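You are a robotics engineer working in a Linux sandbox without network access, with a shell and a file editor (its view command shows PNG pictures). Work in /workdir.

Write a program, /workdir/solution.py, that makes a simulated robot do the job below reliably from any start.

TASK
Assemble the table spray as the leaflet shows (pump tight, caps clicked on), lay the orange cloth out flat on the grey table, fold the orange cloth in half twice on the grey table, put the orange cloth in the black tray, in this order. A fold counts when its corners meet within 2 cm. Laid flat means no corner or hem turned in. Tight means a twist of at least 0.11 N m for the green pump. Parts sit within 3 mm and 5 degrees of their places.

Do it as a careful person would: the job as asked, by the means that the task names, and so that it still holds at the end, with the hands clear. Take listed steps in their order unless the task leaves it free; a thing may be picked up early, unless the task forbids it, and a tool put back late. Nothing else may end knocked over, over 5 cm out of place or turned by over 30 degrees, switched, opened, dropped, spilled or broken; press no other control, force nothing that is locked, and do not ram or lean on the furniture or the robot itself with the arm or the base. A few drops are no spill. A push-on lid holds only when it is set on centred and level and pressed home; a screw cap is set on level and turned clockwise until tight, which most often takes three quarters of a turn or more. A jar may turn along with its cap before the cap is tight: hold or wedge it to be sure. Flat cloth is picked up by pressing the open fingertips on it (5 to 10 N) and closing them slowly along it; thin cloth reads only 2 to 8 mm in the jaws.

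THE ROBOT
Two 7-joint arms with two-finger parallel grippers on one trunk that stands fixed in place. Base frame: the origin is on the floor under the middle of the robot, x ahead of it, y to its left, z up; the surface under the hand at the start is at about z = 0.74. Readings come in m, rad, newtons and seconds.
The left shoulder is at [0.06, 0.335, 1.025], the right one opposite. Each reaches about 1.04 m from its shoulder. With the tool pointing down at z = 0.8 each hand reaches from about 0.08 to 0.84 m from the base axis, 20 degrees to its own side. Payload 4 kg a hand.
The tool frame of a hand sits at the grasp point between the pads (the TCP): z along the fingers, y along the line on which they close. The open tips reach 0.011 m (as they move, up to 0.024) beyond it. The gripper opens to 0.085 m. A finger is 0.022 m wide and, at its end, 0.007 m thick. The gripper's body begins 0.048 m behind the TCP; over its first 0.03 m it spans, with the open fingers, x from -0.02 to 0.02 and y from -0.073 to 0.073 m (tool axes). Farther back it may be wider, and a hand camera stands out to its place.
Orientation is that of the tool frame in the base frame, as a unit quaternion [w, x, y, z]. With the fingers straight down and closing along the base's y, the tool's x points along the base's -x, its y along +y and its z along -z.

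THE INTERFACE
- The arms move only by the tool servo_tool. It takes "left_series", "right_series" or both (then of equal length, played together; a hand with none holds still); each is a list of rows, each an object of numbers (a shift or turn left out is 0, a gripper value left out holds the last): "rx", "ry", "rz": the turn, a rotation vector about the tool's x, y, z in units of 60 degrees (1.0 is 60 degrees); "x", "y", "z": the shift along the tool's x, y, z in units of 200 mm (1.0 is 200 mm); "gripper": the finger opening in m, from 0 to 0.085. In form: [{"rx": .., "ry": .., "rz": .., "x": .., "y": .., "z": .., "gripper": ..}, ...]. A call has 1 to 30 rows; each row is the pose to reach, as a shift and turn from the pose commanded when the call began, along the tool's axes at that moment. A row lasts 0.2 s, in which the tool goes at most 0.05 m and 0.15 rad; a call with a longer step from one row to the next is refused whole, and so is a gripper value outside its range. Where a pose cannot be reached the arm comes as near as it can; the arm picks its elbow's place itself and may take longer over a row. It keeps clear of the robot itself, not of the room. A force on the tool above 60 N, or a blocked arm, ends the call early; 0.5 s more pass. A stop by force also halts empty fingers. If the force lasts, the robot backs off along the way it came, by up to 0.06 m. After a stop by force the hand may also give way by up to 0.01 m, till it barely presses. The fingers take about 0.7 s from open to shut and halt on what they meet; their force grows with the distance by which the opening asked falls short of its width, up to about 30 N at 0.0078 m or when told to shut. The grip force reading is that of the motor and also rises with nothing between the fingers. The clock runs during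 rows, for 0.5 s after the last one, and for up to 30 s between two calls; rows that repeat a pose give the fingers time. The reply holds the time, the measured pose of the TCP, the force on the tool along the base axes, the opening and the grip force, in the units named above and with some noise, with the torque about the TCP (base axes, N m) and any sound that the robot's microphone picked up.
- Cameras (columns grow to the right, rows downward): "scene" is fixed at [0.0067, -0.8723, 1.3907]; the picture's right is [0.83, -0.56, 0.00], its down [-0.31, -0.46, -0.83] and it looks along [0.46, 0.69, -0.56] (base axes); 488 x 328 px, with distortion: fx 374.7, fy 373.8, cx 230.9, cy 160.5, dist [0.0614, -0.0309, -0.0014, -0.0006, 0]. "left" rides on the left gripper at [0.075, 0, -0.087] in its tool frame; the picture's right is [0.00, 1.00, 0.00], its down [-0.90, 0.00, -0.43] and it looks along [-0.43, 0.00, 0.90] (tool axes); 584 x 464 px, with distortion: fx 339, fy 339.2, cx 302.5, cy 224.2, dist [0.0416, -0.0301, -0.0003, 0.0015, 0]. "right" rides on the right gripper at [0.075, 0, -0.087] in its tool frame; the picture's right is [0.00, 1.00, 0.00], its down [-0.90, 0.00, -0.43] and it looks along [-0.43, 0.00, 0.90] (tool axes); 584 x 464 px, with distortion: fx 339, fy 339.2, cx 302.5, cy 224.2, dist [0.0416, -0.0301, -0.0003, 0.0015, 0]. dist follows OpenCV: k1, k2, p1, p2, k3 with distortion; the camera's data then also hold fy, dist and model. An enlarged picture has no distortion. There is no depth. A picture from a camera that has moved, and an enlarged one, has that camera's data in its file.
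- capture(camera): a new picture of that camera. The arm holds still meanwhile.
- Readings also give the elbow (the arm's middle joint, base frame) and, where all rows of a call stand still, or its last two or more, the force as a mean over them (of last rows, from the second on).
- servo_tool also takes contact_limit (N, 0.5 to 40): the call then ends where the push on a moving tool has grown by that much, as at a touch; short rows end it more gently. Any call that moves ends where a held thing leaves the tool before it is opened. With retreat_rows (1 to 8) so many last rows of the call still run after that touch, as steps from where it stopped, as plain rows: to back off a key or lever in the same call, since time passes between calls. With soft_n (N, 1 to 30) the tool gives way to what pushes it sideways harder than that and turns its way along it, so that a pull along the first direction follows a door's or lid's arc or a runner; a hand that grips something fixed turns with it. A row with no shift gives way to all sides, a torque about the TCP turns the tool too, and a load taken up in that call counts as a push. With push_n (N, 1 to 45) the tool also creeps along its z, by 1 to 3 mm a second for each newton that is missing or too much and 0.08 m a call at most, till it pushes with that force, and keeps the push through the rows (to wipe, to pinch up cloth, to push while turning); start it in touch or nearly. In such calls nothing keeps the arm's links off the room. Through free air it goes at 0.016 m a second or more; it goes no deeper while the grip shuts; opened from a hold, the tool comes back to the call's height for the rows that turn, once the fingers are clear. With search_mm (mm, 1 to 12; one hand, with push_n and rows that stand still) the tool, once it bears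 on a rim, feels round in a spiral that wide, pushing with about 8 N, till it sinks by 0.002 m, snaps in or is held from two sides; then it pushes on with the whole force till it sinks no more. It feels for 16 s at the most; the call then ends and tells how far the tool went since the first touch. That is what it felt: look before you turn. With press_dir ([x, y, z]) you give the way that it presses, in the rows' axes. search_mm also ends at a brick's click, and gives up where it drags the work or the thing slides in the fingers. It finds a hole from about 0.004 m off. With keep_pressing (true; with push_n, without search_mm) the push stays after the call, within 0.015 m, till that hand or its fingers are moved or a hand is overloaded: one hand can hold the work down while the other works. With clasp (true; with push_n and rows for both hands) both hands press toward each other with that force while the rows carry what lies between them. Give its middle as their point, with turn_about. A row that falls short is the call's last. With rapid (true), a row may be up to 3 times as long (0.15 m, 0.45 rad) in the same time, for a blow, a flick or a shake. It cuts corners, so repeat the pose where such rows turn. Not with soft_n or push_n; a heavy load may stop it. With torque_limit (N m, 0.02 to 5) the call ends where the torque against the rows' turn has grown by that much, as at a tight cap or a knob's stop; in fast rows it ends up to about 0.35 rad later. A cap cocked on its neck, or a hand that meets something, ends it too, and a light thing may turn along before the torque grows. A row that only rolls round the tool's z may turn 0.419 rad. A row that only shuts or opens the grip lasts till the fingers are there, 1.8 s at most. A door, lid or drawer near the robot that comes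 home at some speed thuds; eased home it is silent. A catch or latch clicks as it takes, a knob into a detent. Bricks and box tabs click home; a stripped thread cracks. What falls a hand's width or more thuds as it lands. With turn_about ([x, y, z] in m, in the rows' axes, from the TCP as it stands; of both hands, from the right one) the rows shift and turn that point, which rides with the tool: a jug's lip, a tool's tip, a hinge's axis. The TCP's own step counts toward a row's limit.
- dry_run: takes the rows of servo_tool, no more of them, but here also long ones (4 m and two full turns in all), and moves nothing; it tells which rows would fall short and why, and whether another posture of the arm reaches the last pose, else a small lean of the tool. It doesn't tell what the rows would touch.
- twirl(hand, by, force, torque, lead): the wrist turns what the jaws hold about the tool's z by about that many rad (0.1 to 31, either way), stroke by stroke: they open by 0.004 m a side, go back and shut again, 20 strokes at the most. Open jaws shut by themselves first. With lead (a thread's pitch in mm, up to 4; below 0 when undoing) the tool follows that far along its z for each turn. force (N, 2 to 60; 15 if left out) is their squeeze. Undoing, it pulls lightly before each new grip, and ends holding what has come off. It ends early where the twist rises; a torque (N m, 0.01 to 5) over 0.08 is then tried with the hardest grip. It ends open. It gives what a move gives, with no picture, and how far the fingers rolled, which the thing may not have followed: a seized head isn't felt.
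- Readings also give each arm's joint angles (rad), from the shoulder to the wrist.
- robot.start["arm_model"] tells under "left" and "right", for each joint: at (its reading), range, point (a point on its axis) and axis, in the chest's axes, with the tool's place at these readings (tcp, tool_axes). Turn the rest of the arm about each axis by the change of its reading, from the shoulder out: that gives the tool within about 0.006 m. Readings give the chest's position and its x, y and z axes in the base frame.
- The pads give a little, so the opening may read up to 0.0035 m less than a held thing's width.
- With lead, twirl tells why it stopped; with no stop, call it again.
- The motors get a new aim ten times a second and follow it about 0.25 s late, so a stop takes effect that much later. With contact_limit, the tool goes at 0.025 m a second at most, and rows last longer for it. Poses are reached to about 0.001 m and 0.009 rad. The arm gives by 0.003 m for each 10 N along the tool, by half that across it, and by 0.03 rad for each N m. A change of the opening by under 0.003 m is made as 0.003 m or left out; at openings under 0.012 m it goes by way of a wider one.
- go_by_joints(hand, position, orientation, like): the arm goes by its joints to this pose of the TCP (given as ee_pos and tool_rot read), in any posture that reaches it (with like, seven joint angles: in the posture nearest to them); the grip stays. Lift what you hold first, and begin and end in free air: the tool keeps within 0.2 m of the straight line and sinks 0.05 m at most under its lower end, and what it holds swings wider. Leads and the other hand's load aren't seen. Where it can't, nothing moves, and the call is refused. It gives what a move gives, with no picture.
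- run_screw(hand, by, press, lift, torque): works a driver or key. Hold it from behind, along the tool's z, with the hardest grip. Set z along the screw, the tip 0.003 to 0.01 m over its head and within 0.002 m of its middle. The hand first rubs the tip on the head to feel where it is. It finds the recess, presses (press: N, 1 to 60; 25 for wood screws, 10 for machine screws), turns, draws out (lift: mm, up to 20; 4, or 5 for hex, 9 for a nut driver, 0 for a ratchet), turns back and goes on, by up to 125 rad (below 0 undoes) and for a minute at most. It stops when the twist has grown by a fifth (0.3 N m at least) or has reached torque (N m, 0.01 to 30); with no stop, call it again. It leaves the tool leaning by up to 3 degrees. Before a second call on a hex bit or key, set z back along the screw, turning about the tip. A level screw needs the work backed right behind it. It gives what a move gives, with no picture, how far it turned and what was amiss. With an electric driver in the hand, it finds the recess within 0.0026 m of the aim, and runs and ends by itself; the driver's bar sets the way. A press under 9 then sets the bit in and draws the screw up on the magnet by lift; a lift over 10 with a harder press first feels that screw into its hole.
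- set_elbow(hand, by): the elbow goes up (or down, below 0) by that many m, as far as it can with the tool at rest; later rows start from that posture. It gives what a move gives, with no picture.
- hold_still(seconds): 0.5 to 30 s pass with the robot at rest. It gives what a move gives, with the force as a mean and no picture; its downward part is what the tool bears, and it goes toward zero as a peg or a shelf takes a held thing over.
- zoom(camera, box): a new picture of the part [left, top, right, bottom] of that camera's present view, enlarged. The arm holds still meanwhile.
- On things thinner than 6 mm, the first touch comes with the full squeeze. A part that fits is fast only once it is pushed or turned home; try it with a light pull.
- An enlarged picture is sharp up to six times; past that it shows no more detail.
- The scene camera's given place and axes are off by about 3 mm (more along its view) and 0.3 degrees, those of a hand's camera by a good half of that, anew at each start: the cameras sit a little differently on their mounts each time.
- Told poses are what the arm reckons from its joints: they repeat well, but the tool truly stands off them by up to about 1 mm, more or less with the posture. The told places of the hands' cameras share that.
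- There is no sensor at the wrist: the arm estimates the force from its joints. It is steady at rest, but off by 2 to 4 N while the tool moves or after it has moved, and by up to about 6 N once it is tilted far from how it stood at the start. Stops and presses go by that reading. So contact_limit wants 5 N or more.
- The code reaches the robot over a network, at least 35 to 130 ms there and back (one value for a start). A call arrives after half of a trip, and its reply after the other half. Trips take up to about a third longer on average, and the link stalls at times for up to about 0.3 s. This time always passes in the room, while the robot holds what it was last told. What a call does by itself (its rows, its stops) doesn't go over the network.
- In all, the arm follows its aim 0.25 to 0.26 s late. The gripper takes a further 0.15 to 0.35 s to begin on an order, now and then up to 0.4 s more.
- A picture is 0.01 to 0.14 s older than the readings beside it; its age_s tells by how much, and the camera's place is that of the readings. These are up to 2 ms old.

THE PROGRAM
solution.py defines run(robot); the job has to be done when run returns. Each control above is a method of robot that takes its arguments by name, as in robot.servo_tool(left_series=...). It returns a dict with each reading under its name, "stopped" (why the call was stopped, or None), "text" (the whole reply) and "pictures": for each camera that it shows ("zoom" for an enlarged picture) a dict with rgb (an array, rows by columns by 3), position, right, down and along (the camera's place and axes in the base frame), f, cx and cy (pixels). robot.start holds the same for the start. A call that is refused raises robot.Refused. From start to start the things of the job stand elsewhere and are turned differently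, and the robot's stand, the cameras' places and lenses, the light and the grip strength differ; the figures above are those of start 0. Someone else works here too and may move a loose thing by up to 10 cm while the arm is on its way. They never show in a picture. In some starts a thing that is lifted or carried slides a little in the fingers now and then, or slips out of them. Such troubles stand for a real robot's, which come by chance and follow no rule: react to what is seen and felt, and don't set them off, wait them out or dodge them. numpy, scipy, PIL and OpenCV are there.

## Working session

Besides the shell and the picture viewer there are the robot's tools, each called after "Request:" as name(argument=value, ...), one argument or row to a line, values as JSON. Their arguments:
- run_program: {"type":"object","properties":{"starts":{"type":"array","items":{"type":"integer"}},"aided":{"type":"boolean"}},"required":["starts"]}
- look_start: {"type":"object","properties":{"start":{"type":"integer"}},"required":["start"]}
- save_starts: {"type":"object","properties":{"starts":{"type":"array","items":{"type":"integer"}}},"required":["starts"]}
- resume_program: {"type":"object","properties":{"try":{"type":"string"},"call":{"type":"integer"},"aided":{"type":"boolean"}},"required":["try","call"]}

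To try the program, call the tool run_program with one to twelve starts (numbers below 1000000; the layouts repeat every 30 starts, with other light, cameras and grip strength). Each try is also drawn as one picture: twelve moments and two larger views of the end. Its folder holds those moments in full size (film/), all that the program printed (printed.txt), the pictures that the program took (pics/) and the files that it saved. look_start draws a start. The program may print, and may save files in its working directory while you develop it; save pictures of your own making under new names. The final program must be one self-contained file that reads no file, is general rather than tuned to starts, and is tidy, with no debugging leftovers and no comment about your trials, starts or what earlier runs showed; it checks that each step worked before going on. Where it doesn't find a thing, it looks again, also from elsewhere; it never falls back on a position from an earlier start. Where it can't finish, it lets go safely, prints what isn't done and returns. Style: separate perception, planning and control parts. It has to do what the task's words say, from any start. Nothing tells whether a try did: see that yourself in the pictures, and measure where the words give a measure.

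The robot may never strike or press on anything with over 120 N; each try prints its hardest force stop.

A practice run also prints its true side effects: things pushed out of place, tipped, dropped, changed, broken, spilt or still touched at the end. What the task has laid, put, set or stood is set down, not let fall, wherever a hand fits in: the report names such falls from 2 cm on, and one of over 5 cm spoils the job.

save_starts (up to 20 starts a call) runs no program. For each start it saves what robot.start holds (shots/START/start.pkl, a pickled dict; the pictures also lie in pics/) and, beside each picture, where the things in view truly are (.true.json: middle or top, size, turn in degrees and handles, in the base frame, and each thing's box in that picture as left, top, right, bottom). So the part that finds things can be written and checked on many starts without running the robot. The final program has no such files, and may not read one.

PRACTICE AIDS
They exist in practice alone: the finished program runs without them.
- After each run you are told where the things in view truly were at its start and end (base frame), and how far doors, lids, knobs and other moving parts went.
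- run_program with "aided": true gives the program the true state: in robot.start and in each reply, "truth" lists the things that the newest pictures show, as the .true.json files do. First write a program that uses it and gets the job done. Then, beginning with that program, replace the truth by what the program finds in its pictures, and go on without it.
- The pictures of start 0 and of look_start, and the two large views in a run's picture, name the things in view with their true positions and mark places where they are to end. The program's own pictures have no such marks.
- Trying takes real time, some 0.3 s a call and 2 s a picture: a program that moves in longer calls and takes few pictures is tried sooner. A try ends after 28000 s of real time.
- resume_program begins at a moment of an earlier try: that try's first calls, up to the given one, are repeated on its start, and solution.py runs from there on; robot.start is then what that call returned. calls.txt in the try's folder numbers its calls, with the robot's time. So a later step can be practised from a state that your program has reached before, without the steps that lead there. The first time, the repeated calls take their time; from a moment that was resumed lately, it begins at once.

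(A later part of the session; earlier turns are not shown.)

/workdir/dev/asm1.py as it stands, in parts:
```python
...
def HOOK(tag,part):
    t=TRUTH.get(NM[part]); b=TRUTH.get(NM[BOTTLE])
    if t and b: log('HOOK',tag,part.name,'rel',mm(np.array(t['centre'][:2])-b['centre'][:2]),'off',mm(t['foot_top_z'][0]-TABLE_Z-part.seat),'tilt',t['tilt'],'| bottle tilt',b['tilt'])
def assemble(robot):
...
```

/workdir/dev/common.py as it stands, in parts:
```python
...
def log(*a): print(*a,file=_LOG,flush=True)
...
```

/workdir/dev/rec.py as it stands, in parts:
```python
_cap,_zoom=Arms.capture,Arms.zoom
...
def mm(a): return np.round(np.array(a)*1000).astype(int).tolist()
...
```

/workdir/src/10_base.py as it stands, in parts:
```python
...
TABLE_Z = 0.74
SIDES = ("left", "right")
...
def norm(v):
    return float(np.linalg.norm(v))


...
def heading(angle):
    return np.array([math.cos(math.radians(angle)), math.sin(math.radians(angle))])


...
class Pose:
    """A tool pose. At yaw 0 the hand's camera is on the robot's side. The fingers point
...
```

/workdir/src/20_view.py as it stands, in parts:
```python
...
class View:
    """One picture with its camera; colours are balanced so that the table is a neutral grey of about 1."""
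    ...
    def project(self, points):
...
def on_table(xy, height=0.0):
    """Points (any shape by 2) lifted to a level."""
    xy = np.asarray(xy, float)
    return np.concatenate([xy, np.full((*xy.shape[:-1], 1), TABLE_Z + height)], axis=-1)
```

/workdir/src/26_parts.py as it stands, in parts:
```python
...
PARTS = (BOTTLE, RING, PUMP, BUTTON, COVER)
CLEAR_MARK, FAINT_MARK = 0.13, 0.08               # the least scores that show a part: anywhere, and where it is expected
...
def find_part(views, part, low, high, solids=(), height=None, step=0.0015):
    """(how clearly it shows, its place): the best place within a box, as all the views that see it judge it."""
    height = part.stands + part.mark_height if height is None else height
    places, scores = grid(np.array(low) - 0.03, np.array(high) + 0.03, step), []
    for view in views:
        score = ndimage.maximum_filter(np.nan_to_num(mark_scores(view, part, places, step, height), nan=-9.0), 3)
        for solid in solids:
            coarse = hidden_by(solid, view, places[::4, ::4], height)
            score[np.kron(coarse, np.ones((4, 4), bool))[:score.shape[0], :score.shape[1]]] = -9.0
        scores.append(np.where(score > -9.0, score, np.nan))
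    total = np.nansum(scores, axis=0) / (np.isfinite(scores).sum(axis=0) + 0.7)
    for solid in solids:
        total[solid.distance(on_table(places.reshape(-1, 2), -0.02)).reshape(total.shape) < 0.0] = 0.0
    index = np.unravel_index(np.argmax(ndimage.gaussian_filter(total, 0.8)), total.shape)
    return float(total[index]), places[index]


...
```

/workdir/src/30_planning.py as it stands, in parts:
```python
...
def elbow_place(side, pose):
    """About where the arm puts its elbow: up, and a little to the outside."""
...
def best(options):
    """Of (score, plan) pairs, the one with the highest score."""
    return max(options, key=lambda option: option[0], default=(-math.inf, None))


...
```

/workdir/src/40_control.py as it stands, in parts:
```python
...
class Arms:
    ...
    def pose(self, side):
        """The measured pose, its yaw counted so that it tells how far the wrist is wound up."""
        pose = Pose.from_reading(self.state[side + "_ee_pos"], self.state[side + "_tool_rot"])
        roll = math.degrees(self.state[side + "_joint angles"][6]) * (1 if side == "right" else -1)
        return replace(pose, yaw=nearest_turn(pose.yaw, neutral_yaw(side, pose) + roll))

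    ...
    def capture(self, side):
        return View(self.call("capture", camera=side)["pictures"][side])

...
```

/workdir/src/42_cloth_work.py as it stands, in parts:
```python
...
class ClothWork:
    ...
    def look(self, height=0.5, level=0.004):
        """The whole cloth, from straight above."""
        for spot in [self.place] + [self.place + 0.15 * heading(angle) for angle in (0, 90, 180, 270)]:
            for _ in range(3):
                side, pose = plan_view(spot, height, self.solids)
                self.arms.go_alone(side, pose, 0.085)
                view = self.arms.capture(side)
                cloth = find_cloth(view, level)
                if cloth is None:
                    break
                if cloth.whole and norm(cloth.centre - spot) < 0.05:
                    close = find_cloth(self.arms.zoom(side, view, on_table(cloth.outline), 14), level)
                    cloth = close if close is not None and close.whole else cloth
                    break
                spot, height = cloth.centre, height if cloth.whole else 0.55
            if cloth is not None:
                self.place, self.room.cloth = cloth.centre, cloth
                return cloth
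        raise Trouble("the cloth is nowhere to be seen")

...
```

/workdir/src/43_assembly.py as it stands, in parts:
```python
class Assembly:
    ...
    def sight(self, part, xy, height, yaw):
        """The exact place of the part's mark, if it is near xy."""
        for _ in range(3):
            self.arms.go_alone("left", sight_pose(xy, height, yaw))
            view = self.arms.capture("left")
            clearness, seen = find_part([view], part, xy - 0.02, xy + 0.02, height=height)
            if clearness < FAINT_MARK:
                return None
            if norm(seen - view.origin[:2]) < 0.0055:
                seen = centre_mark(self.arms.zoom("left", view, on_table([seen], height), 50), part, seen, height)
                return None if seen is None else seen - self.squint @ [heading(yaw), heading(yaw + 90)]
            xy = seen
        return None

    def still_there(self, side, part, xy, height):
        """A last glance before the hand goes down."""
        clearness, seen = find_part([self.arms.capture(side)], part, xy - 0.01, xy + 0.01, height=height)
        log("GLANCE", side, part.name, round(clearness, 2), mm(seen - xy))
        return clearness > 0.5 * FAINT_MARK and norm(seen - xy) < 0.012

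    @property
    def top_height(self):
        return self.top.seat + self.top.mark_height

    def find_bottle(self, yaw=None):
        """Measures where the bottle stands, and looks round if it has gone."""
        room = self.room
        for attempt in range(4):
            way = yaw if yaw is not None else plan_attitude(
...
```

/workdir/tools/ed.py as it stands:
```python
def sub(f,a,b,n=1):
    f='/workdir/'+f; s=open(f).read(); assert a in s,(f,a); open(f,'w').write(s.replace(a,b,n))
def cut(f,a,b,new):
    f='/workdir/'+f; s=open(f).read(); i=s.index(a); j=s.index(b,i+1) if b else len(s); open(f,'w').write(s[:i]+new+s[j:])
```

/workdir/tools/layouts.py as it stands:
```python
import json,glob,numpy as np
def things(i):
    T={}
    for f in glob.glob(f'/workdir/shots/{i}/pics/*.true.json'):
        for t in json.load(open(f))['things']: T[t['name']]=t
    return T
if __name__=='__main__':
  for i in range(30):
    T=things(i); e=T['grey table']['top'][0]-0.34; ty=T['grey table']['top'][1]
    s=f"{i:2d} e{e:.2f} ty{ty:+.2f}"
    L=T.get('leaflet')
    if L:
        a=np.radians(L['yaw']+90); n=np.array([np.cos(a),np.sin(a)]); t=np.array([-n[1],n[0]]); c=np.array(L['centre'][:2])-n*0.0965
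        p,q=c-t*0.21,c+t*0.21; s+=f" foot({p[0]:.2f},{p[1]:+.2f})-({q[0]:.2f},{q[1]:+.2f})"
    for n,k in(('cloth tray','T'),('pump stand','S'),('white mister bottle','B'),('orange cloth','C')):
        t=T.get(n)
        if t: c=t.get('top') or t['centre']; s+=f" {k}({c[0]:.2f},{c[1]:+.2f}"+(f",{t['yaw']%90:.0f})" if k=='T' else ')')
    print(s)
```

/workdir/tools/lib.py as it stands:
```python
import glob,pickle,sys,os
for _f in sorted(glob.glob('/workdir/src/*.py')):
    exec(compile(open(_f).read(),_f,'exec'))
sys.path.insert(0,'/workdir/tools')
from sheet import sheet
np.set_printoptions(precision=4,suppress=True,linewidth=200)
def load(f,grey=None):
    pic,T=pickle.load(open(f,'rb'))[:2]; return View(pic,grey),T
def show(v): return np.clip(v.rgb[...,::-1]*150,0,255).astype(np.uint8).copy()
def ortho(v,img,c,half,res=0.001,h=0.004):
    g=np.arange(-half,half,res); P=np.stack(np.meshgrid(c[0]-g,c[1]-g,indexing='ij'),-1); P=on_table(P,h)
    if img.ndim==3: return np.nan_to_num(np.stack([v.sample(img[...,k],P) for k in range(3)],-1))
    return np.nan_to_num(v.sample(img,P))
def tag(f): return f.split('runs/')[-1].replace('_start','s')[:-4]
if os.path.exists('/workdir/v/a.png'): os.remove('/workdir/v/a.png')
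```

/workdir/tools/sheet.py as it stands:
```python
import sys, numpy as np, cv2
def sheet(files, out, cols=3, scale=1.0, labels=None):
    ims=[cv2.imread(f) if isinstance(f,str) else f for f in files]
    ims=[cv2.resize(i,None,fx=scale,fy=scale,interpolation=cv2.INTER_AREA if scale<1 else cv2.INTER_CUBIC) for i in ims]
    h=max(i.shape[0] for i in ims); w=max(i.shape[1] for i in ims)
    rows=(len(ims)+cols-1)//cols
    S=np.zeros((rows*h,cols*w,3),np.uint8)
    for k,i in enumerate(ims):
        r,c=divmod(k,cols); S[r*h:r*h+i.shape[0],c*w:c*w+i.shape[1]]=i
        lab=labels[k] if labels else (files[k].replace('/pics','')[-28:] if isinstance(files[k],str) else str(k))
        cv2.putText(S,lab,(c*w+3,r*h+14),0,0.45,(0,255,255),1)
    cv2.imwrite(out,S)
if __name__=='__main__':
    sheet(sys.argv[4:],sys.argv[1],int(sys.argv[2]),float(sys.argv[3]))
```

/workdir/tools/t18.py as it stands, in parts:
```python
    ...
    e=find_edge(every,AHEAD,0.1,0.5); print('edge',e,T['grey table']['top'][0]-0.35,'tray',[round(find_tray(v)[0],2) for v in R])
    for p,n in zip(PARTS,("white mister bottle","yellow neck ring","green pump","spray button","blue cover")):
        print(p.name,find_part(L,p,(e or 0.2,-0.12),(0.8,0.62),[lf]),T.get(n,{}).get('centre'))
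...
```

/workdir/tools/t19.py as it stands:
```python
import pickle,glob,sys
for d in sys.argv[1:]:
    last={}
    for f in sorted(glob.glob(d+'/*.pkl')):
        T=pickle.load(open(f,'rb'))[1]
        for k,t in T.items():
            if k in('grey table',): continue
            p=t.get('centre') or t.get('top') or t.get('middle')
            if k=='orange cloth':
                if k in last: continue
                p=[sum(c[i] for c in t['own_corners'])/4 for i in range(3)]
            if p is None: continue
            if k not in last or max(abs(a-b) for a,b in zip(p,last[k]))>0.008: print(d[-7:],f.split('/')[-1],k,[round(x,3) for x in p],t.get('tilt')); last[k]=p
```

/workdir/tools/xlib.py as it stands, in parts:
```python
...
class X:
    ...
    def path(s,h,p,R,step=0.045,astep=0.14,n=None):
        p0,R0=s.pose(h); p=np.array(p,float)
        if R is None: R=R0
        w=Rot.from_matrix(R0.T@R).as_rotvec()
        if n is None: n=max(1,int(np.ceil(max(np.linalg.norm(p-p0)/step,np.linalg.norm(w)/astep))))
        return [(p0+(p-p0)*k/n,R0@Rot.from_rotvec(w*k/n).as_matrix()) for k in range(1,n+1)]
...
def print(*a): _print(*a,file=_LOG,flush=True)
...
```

View /workdir/v/a.png

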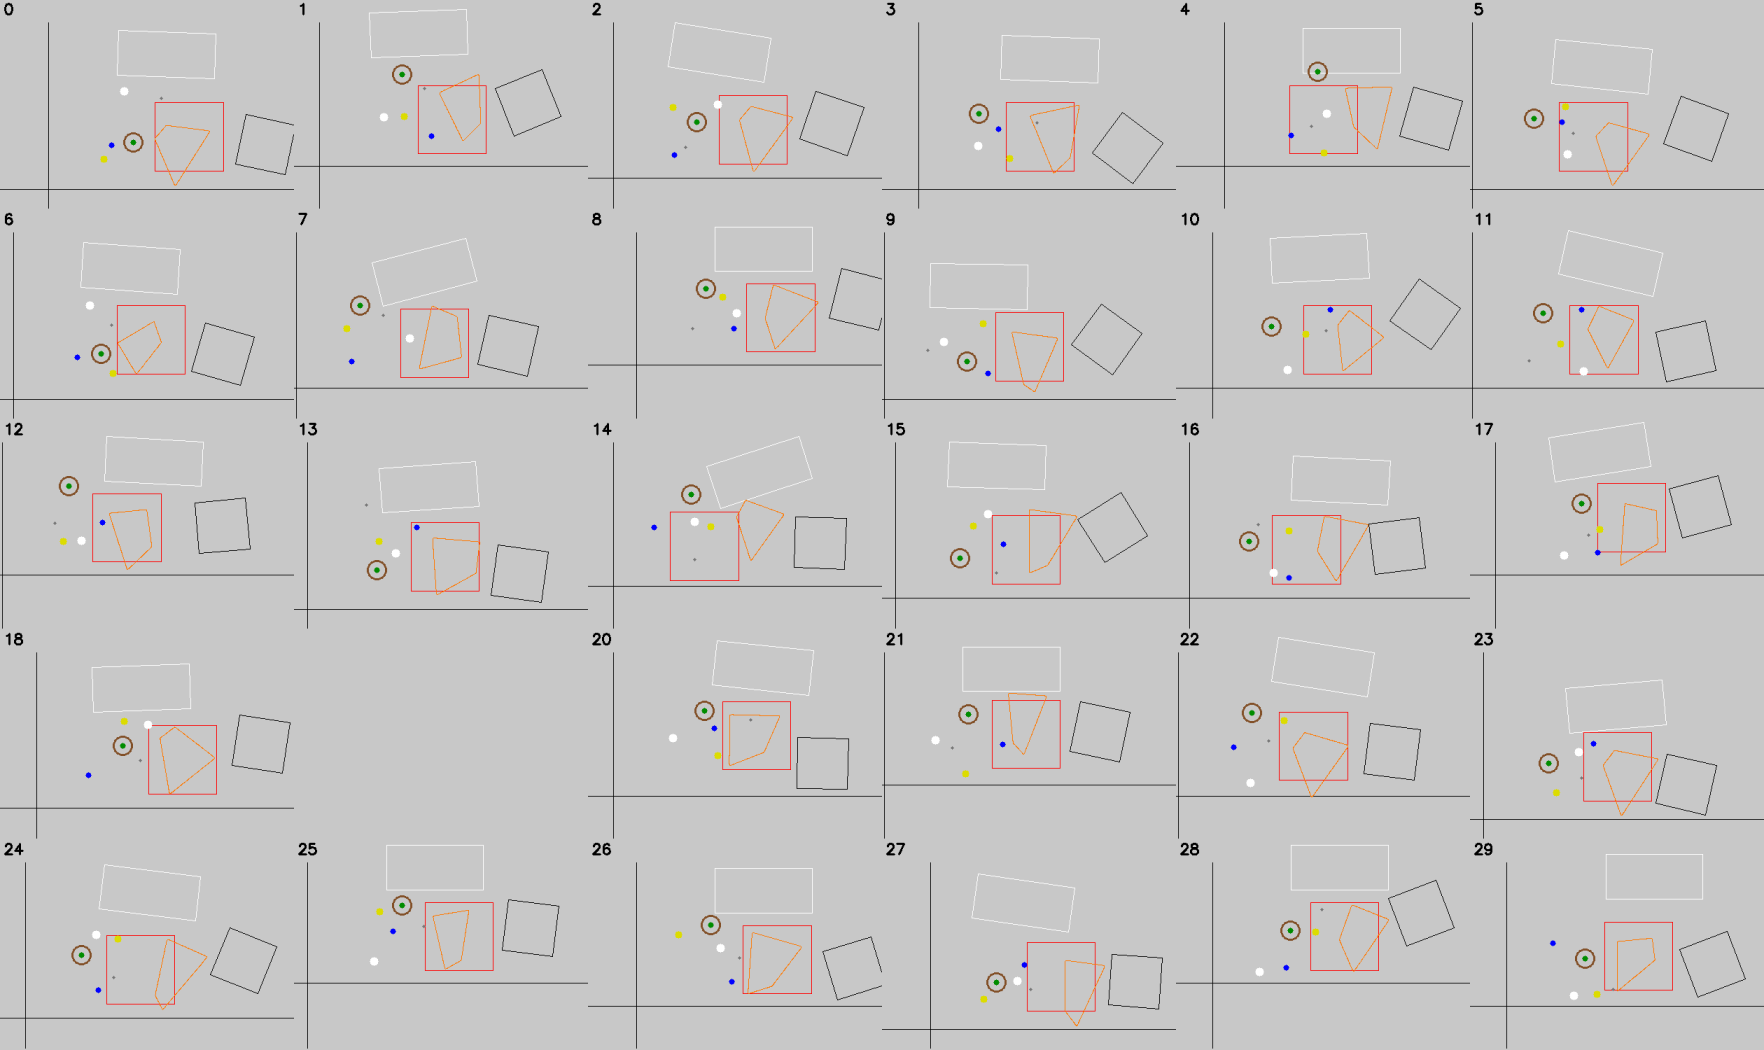

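```bash
cd /workdir && cat > tools/t24.py <<'E'
exec(open('/workdir/tools/lib.py').read())
from layouts import things
ims=[]
for i in range(30):
    T=things(i); b=T.get('spray button')
    if b is None: ims.append(np.zeros((150,150,3),np.uint8)); continue
    pic=pickle.load(open(f'shots/{i}/start.pkl','rb'))['pictures']; c=np.array(b['centre'])
    opts=[]
    for cam in ('left','right','scene'):
        v=View(pic[cam])
        if cam=='scene': v.clear[:]=True
        im=ortho(v,show(v),c[:2],0.06,0.0008,0.015).astype(np.uint8); opts.append(((im.sum(2)>0).mean()-0.2*(cam=='scene')-0.05*(cam=='right'),im))
    ims.append(best(opts)[1])
sheet(ims,'/workdir/v/a.png',10,1.0)
E
python3 tools/t24.py
```

```text
(no output)
```

View /workdir/v/a.png

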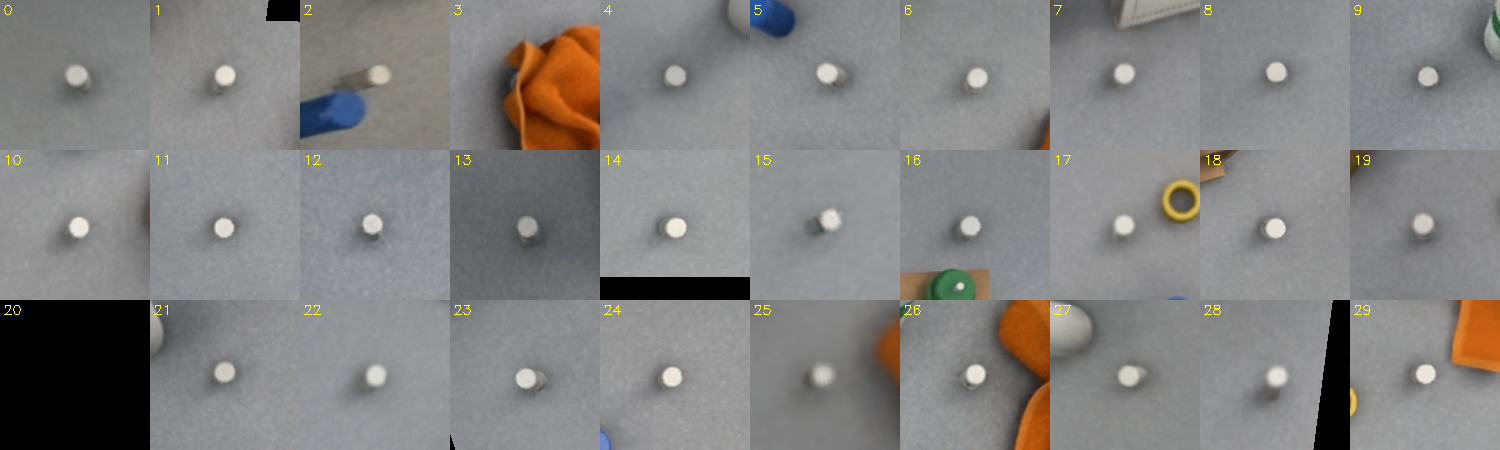

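```bash
cd /workdir && python3 tools/t19.py runs/014_start20 | grep -i "button\|cloth"; python3 - <<'E'
exec(open('/workdir/tools/lib.py').read())
pic=pickle.load(open('shots/20/start.pkl','rb'))['pictures']; ims=[]
for cam in ('left','right','scene'):
    v=View(pic[cam]); 
    if cam=='scene': v.clear[:]=True
    ims.append(ortho(v,show(v),(0.55,-0.02),0.2,0.001,0.01).astype(np.uint8))
for f in sorted(glob.glob('runs/014_start20/*heap*.pkl')+glob.glob('runs/014_start20/*lay0*.pkl')+glob.glob('runs/014_start20/*top1*.pkl'))[:3]:
    v,T=load(f); ims.append(ortho(v,show(v),(0.55,-0.02),0.2,0.001,0.01).astype(np.uint8)); print(f)
sheet(ims,'/workdir/v/a.png',3,1.0)
E
```

```text
start20 002_far0left.pkl orange cloth [0.572, -0.017, 0.744] None
start20 002_far0left.pkl cloth tray [0.422, -0.316, 0.744] None
start20 022_hangleft.pkl spray button [0.61, -0.004, 0.748] 0
start20 039_hangleft.pkl spray button [0.62, 0.022, 0.748] 0
runs/014_start20/011_top1left.pkl
runs/014_start20/012_top1right.pkl
runs/014_start20/014_heap.pkl
```

View /workdir/v/a.png

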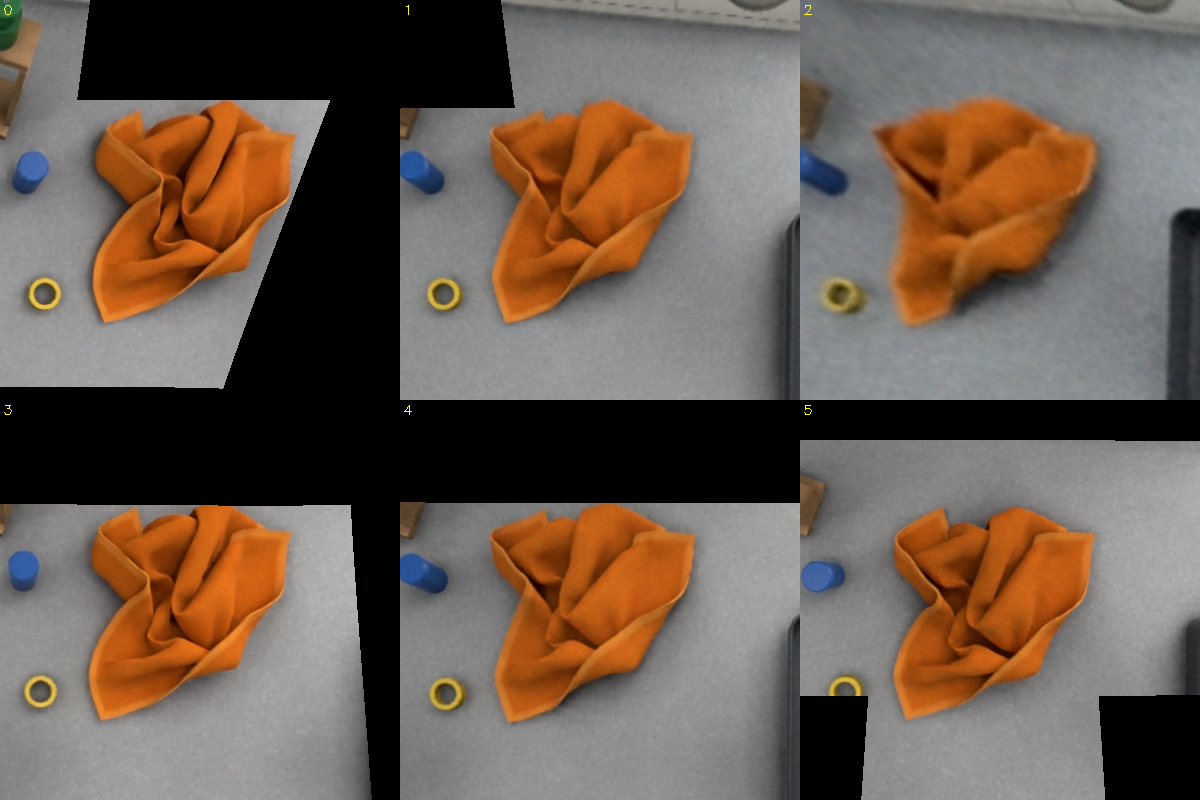

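```bash
cd /workdir && sed -n '/^GAP blue/,/^SEEN lay/p' runs/024_start71/log.txt | sed 's/F\[[^]]*\]//g;s/servo//;s/\(\.[0-9][0-9][0-9]\)[0-9]*/\1/g' | cut -c1-190 | head -40
```

```text
GAP blue cover True -0.000
  [152] 349.3   L [0.329, 0.499, 1.039] y180 l[0. 0.] e[5, -11, 2]  o0.040 g0  
  [153] 350.6   R [0.288, 0.200, 0.796] y188 l[73. 10.] e[17, 2, -1]  o0.085 g0  
  [154] 352.8   R [0.289, 0.201, 0.973] y188 l[73. 10.] e[16, 2, -1]  o0.085 g0  
  [155] 357.5   R [0.330, -0.499, 1.037] y180 l[0. 1.] e[-1, -12, -6]  o0.085 g0  
  [156] 360.2   L [0.238, 0.239, 1.068] y150 l[-0. -0.] e[-4, -7, 0]  o0.040 g0  
SQUINT [ 0.000 -0.000]
MAT Mat(end=np.float64(0.555), y=np.float64(0.120)) 0.696
  [159] 362.6   L [0.302, 0.200, 0.937] y150 l[-0.  0.] e[-2, -2, 0]  o0.061 g0  
GLANCE left blue cover 0.24 [11, -5]
  [161] 363.5   L [0.302, 0.201, 0.938] y150 l[-0. -0.] e[-1, -2, 0]  o0.061 g0  
  [162] 364.8   L [0.302, 0.200, 1.008] y150 l[-0. -0.] e[-2, -4, 0]  o0.061 g0  
  [163] 365.9   L [0.236, 0.239, 1.067] y150 l[ 0. -0.] e[-4, -7, 0]  o0.061 g0  
  [166] 367.7   L [0.302, 0.200, 0.937] y150 l[-0.  0.] e[-1, -2, 0]  o0.061 g0  
GLANCE left blue cover 0.24 [11, -5]
  [168] 368.5   L [0.301, 0.200, 0.937] y150 l[-0.  0.] e[-1, -2, 0]  o0.061 g0  
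  [169] 369.8   L [0.302, 0.200, 1.007] y150 l[-0.  0.] e[-2, -3, 0]  o0.061 g0  
  [170] 371.0   L [0.237, 0.238, 1.068] y150 l[ 0. -0.] e[-4, -7, 0]  o0.061 g0  
BOTTLE [0.302 0.200] 371.0
  [173] 373.0   L [0.401, 0.091, 1.135] y180 l[15.  0.] e[1, 1, 0]  o0.084 g0  
SEEN lay sides [244, 119, 124, 180] gaps [13, 19, 0, 0] area 0.027 hem 0.66 36 True tc 2 | true [92, 31, 243, 238] 0.31
```

```bash
cd /workdir && grep -h "^GLANCE" runs/024*/log.txt | awk '{k=$2" "$3" "($4~/^[a-z]/?$4:""); $1="";$2="";$3=""; if($4~/^[a-z]/)$4=""; a[k]=a[k]" |"$0} END{for(k in a) print k,a[k]}' | tr -s ' '; python3 - <<'E'
exec(open('/workdir/tools/lib.py').read())
ims=[]
for f in ['runs/024_start71/160_cap.pkl']:
    v,T=load(f); im=show(v); c=np.array(T['blue cover']['centre'][:2]); 
    for p in v.project(on_table([c+0.0145*heading(a) for a in range(0,360,20)],0.165)): cv2.circle(im,tuple(p.astype(int)),1,(0,0,255),-1)
    ims.append(im)
sheet(ims,'/workdir/v/a.png',1,1.0)
E
```

```text
left green pump | 0.28 [-1, 2] | 0.28 [-1, 1] | 0.26 [-3, 1] | 0.27 [-1, -1] | 0.27 [-2, 1] | 0.27 [-1, 1] | 0.28 [0, 2] | 0.25 [-2, -1] | 0.27 [-1, 1] | 0.27 [-3, 2] | 0.26 [-3, 1]
left spray button | 0.25 [2, 2] | 0.3 [2, 1] | 0.3 [1, -3] | 0.34 [3, -1] | 0.27 [2, 1] | 0.32 [4, -1] | 0.27 [2, -1] | 0.26 [6, -3] | 0.26 [2, 2] | 0.35 [4, -1] | 0.24 [4, 2] | 0.35 [5, -1] | 0.19 [2, -1] | 0.31 [5, -1] | 0.26 [2, -3] | 0.3 [7, -4] | 0.26 [2, 2] | 0.33 [5, -2] | 0.22 [0, 1] | 0.33 [2, -1]
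right bottle | 0.22 [-1, 2] | 0.26 [3, 1] | 0.32 [-1, -1] | 0.23 [-4, -2] | 0.2 [-1, 1] | 0.19 [2, 1] | 0.22 [2, -2] | 0.19 [1, -2] | 0.24 [1, -1] | 0.27 [1, -1] | 0.28 [-3, -1]
left bottle | 0.3 [2, -2] | 0.25 [1, -1]
right green pump | 0.09 [-1, 8] | 0.25 [-3, 4] | 0.15 [3, -1] | 0.08 [8, 4]
left blue cover | 0.27 [2, -1] | 0.14 [22, -33] | 0.26 [-1, -1] | 0.28 [3, -1] | 0.27 [2, 1] | 0.28 [4, -1] | 0.28 [2, 1] | 0.25 [2, -1] | 0.27 [2, 1] | 0.28 [4, 1] | 0.27 [4, -1] | 0.28 [5, -1] | 0.28 [-1, -2] | 0.27 [2, -3] | 0.26 [2, -1] | 0.28 [2, 1] | 0.26 [2, 1] | 0.24 [11, -5] | 0.24 [11, -5] | 0.25 [0, 1] | 0.26 [4, 2]
left yellow ring | 0.21 [-1, 2] | 0.21 [2, 1] | 0.21 [1, -1] | 0.2 [2, -1] | 0.21 [-1, -1] | 0.2 [2, 1] | 0.19 [2, 4] | 0.21 [0, -2] | 0.22 [1, -1] | 0.19 [1, 1] | 0.19 [1, -1]
```

View /workdir/v/a.png

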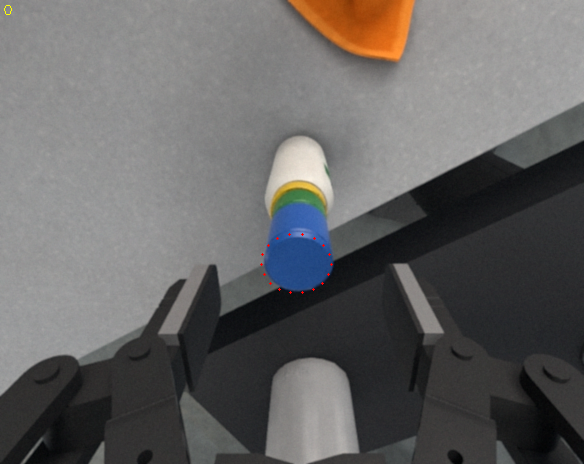

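```bash
cd /workdir && python3 - <<'E'
import sys; sys.path.insert(0,'tools')
from ed import *
sub('src/26_parts.py',"""    index = np.unravel_index(np.argmax(ndimage.gaussian_filter(total, 0.8)), total.shape)
""","""    within = ((places >= low) & (places <= high)).all(axis=2)
    index = np.unravel_index(np.argmax(np.where(within, ndimage.gaussian_filter(total, 0.8), -9.0)), total.shape)
""")
sub('src/43_assembly.py',"xy - 0.02, xy + 0.02, height=height)","xy - 0.05, xy + 0.05, height=height)")
cut('src/43_assembly.py',"        clearness, seen = find_part([self.arms.capture(side)]","    @property","""        clearness, _ = find_part([self.arms.capture(side)], part, xy - 0.005, xy + 0.005, height=height)
        log("GLANCE", side, part.name, round(clearness, 2))
        return clearness > 0.5 * FAINT_MARK

""")
E
cat > tools/t25.py <<'E'
exec(open('/workdir/tools/lib.py').read())
import re,collections
NM=dict(zip(PARTS,("white mister bottle","yellow neck ring","green pump","spray button","blue cover"))); R=collections.defaultdict(list)
for d in sorted(glob.glob('runs/024*')):
    n=0
    for l in open(d+'/log.txt'):
        if l.startswith('  ['): n=int(l[3:l.index(']')])
        if l.startswith('GLANCE'):
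            p=[p for p in PARTS if p.name in l][0]; f=f'{d}/{n+1:03d}_cap.pkl'
            if not os.path.exists(f): continue
            v,T=load(f); t=T[NM[p]]; xy=np.array(t['centre'][:2]); h=t['foot_top_z'][0]-TABLE_Z+p.mark_height
            s=[find_part([v],p,xy+o-0.005,xy+o+0.005,height=h)[0] for o in [np.zeros(2)]+[0.022*heading(a) for a in range(0,360,45)]]
            R[l.split()[1],p.name].append('%.2f/%.2f'%(s[0],max(s[1:])))
for k,v in R.items(): print(k,' '.join(v))
E
python3 tools/t25.py
```

```text
('left', 'yellow ring') 0.21/0.05 0.21/0.05 0.21/0.05 0.20/0.05 0.21/0.05 0.20/0.05 0.19/0.05 0.22/0.05 0.22/0.05 0.20/0.05 0.19/0.05
('right', 'bottle') 0.22/0.00 0.26/0.07 0.32/0.01 0.23/0.11 0.20/0.03 0.19/0.05 0.22/0.01 0.19/0.04 0.24/0.01 0.27/0.01 0.28/0.00
('left', 'green pump') 0.28/0.11 0.28/0.10 0.26/0.11 0.27/0.11 0.27/0.11 0.27/0.11 0.28/0.10 0.25/0.10 0.26/0.10 0.26/0.09 0.26/0.09
('left', 'spray button') 0.25/0.05 0.30/0.03 0.31/0.02 0.34/0.08 0.27/0.03 0.32/0.07 0.28/0.01 0.25/0.12 0.26/0.04 0.35/0.03 0.25/0.02 0.35/0.15 0.19/0.03 0.31/0.18 0.26/0.02 0.30/0.12 0.26/0.03 0.33/0.13 0.22/0.03 0.33/0.06
('left', 'blue cover') 0.27/0.17 0.23/0.18 0.27/0.16 0.28/0.17 0.27/0.18 0.28/0.21 0.28/0.19 0.25/0.17 0.27/0.20 0.28/0.23 0.27/0.18 0.28/0.18 0.28/0.23 0.27/0.14 0.26/0.18 0.27/0.13 0.26/0.12 0.23/0.19 0.23/0.19 0.25/0.13 0.26/0.20
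('right', 'green pump') 0.00/0.04 0.25/0.09 0.17/0.06 0.00/0.04
('left', 'bottle') 0.30/0.04 0.25/0.08
```

```bash
cd /workdir && python3 - <<'E'
import sys; sys.path.insert(0,'tools')
from ed import *
cut('src/43_assembly.py',"        clearness, _ = find_part([self.arms.capture(side)]","    @property","""        view = self.arms.capture(side)
        (here, _), (around, seen) = (find_part([view], part, xy - span, xy + span, height=height) for span in (0.005, 0.04))
        log("GLANCE", side, part.name, round(here, 2), round(around, 2), mm(seen - xy))
        return around > 0.5 * FAINT_MARK and (here > 0.85 * around or norm(seen - xy) < 0.012)

""")
E
cat > tools/t26.py <<'E'
exec(open('/workdir/tools/lib.py').read())
s=pickle.load(open('/workdir/shots/0/start.pkl','rb')); M=s['arm_model']
def fk(side,q):
    m=M[side]; R=np.eye(3); t=np.zeros(3); pts=[]
    for p,a,d in zip(np.array(m['point']),np.array(m['axis']),np.array(q)-m['at']):
        pts.append(R@p+t); r=Rotation.from_rotvec(a*d).as_matrix(); t=t+R@(p-r@p); R=R@r
    return R@m['tcp']+t+[0,0,1.025],R@np.array(m['tool_axes']).T,pts[3]+[0,0,1.025]
def ik(side,pose,q0):
    def res(q):
        p,R,e=fk(side,q); return np.r_[(p-pose.p)*10,Rotation.from_matrix(R.T@pose.axes).as_rotvec(),(e-elbow_place(side,pose))*0.3]
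    r=least_squares(res,q0); return r.x,r.cost
if __name__=='__main__':
  for side,g in zip(SIDES,(1,-1)):
    print(M[side]['at'],np.array(M[side]['axis'])[:2])
    for p in ((0.33,0.5,1.04),(0.40,0.55,1.04),(0.42,0.52,1.04)):
        print(side,p,*ik(side,Pose(np.array(p)*[1,g,1],180.),[0,0.3,0,1.5,0,1.4,0]))
E
python3 tools/t26.py
```

```text
[-0.01833, 0.33266, -0.65572, 1.49784, 0.20473, 1.37951, 2.49146] [[ 0.      0.     -1.    ]
 [-0.0182  0.9998  0.    ]]
left (0.33, 0.5, 1.04) [-1.7296  0.3082 -1.4599  1.8066  0.3171  1.3126  0.1915] 6.961017075430723e-08
left (0.4, 0.55, 1.04) [-1.2281  0.3753 -0.9197  1.5736  0.3039  1.3441  0.273 ] 1.1197789129908973e-07
left (0.42, 0.52, 1.04) [-1.1186  0.372  -0.8897  1.5677  0.2941  1.3428  0.1953] 1.0146087860988709e-07
[-0.01187, 0.2693, -0.59551, 1.34862, 0.1487, 1.56765, 2.57314] [[0.     0.     1.    ]
 [0.0118 0.9999 0.    ]]
right (0.33, 0.5, 1.04) [-1.7296  0.3081 -1.4596  1.8068  0.317   1.3125  0.1916] 6.95013736459383e-08
right (0.4, 0.55, 1.04) [-1.2277  0.3753 -0.9191  1.5738  0.3037  1.3439  0.2732] 1.1146520598031937e-07
right (0.42, 0.52, 1.04) [-1.1182  0.372  -0.8891  1.5678  0.294   1.3427  0.1954] 1.0092928270279967e-07
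```

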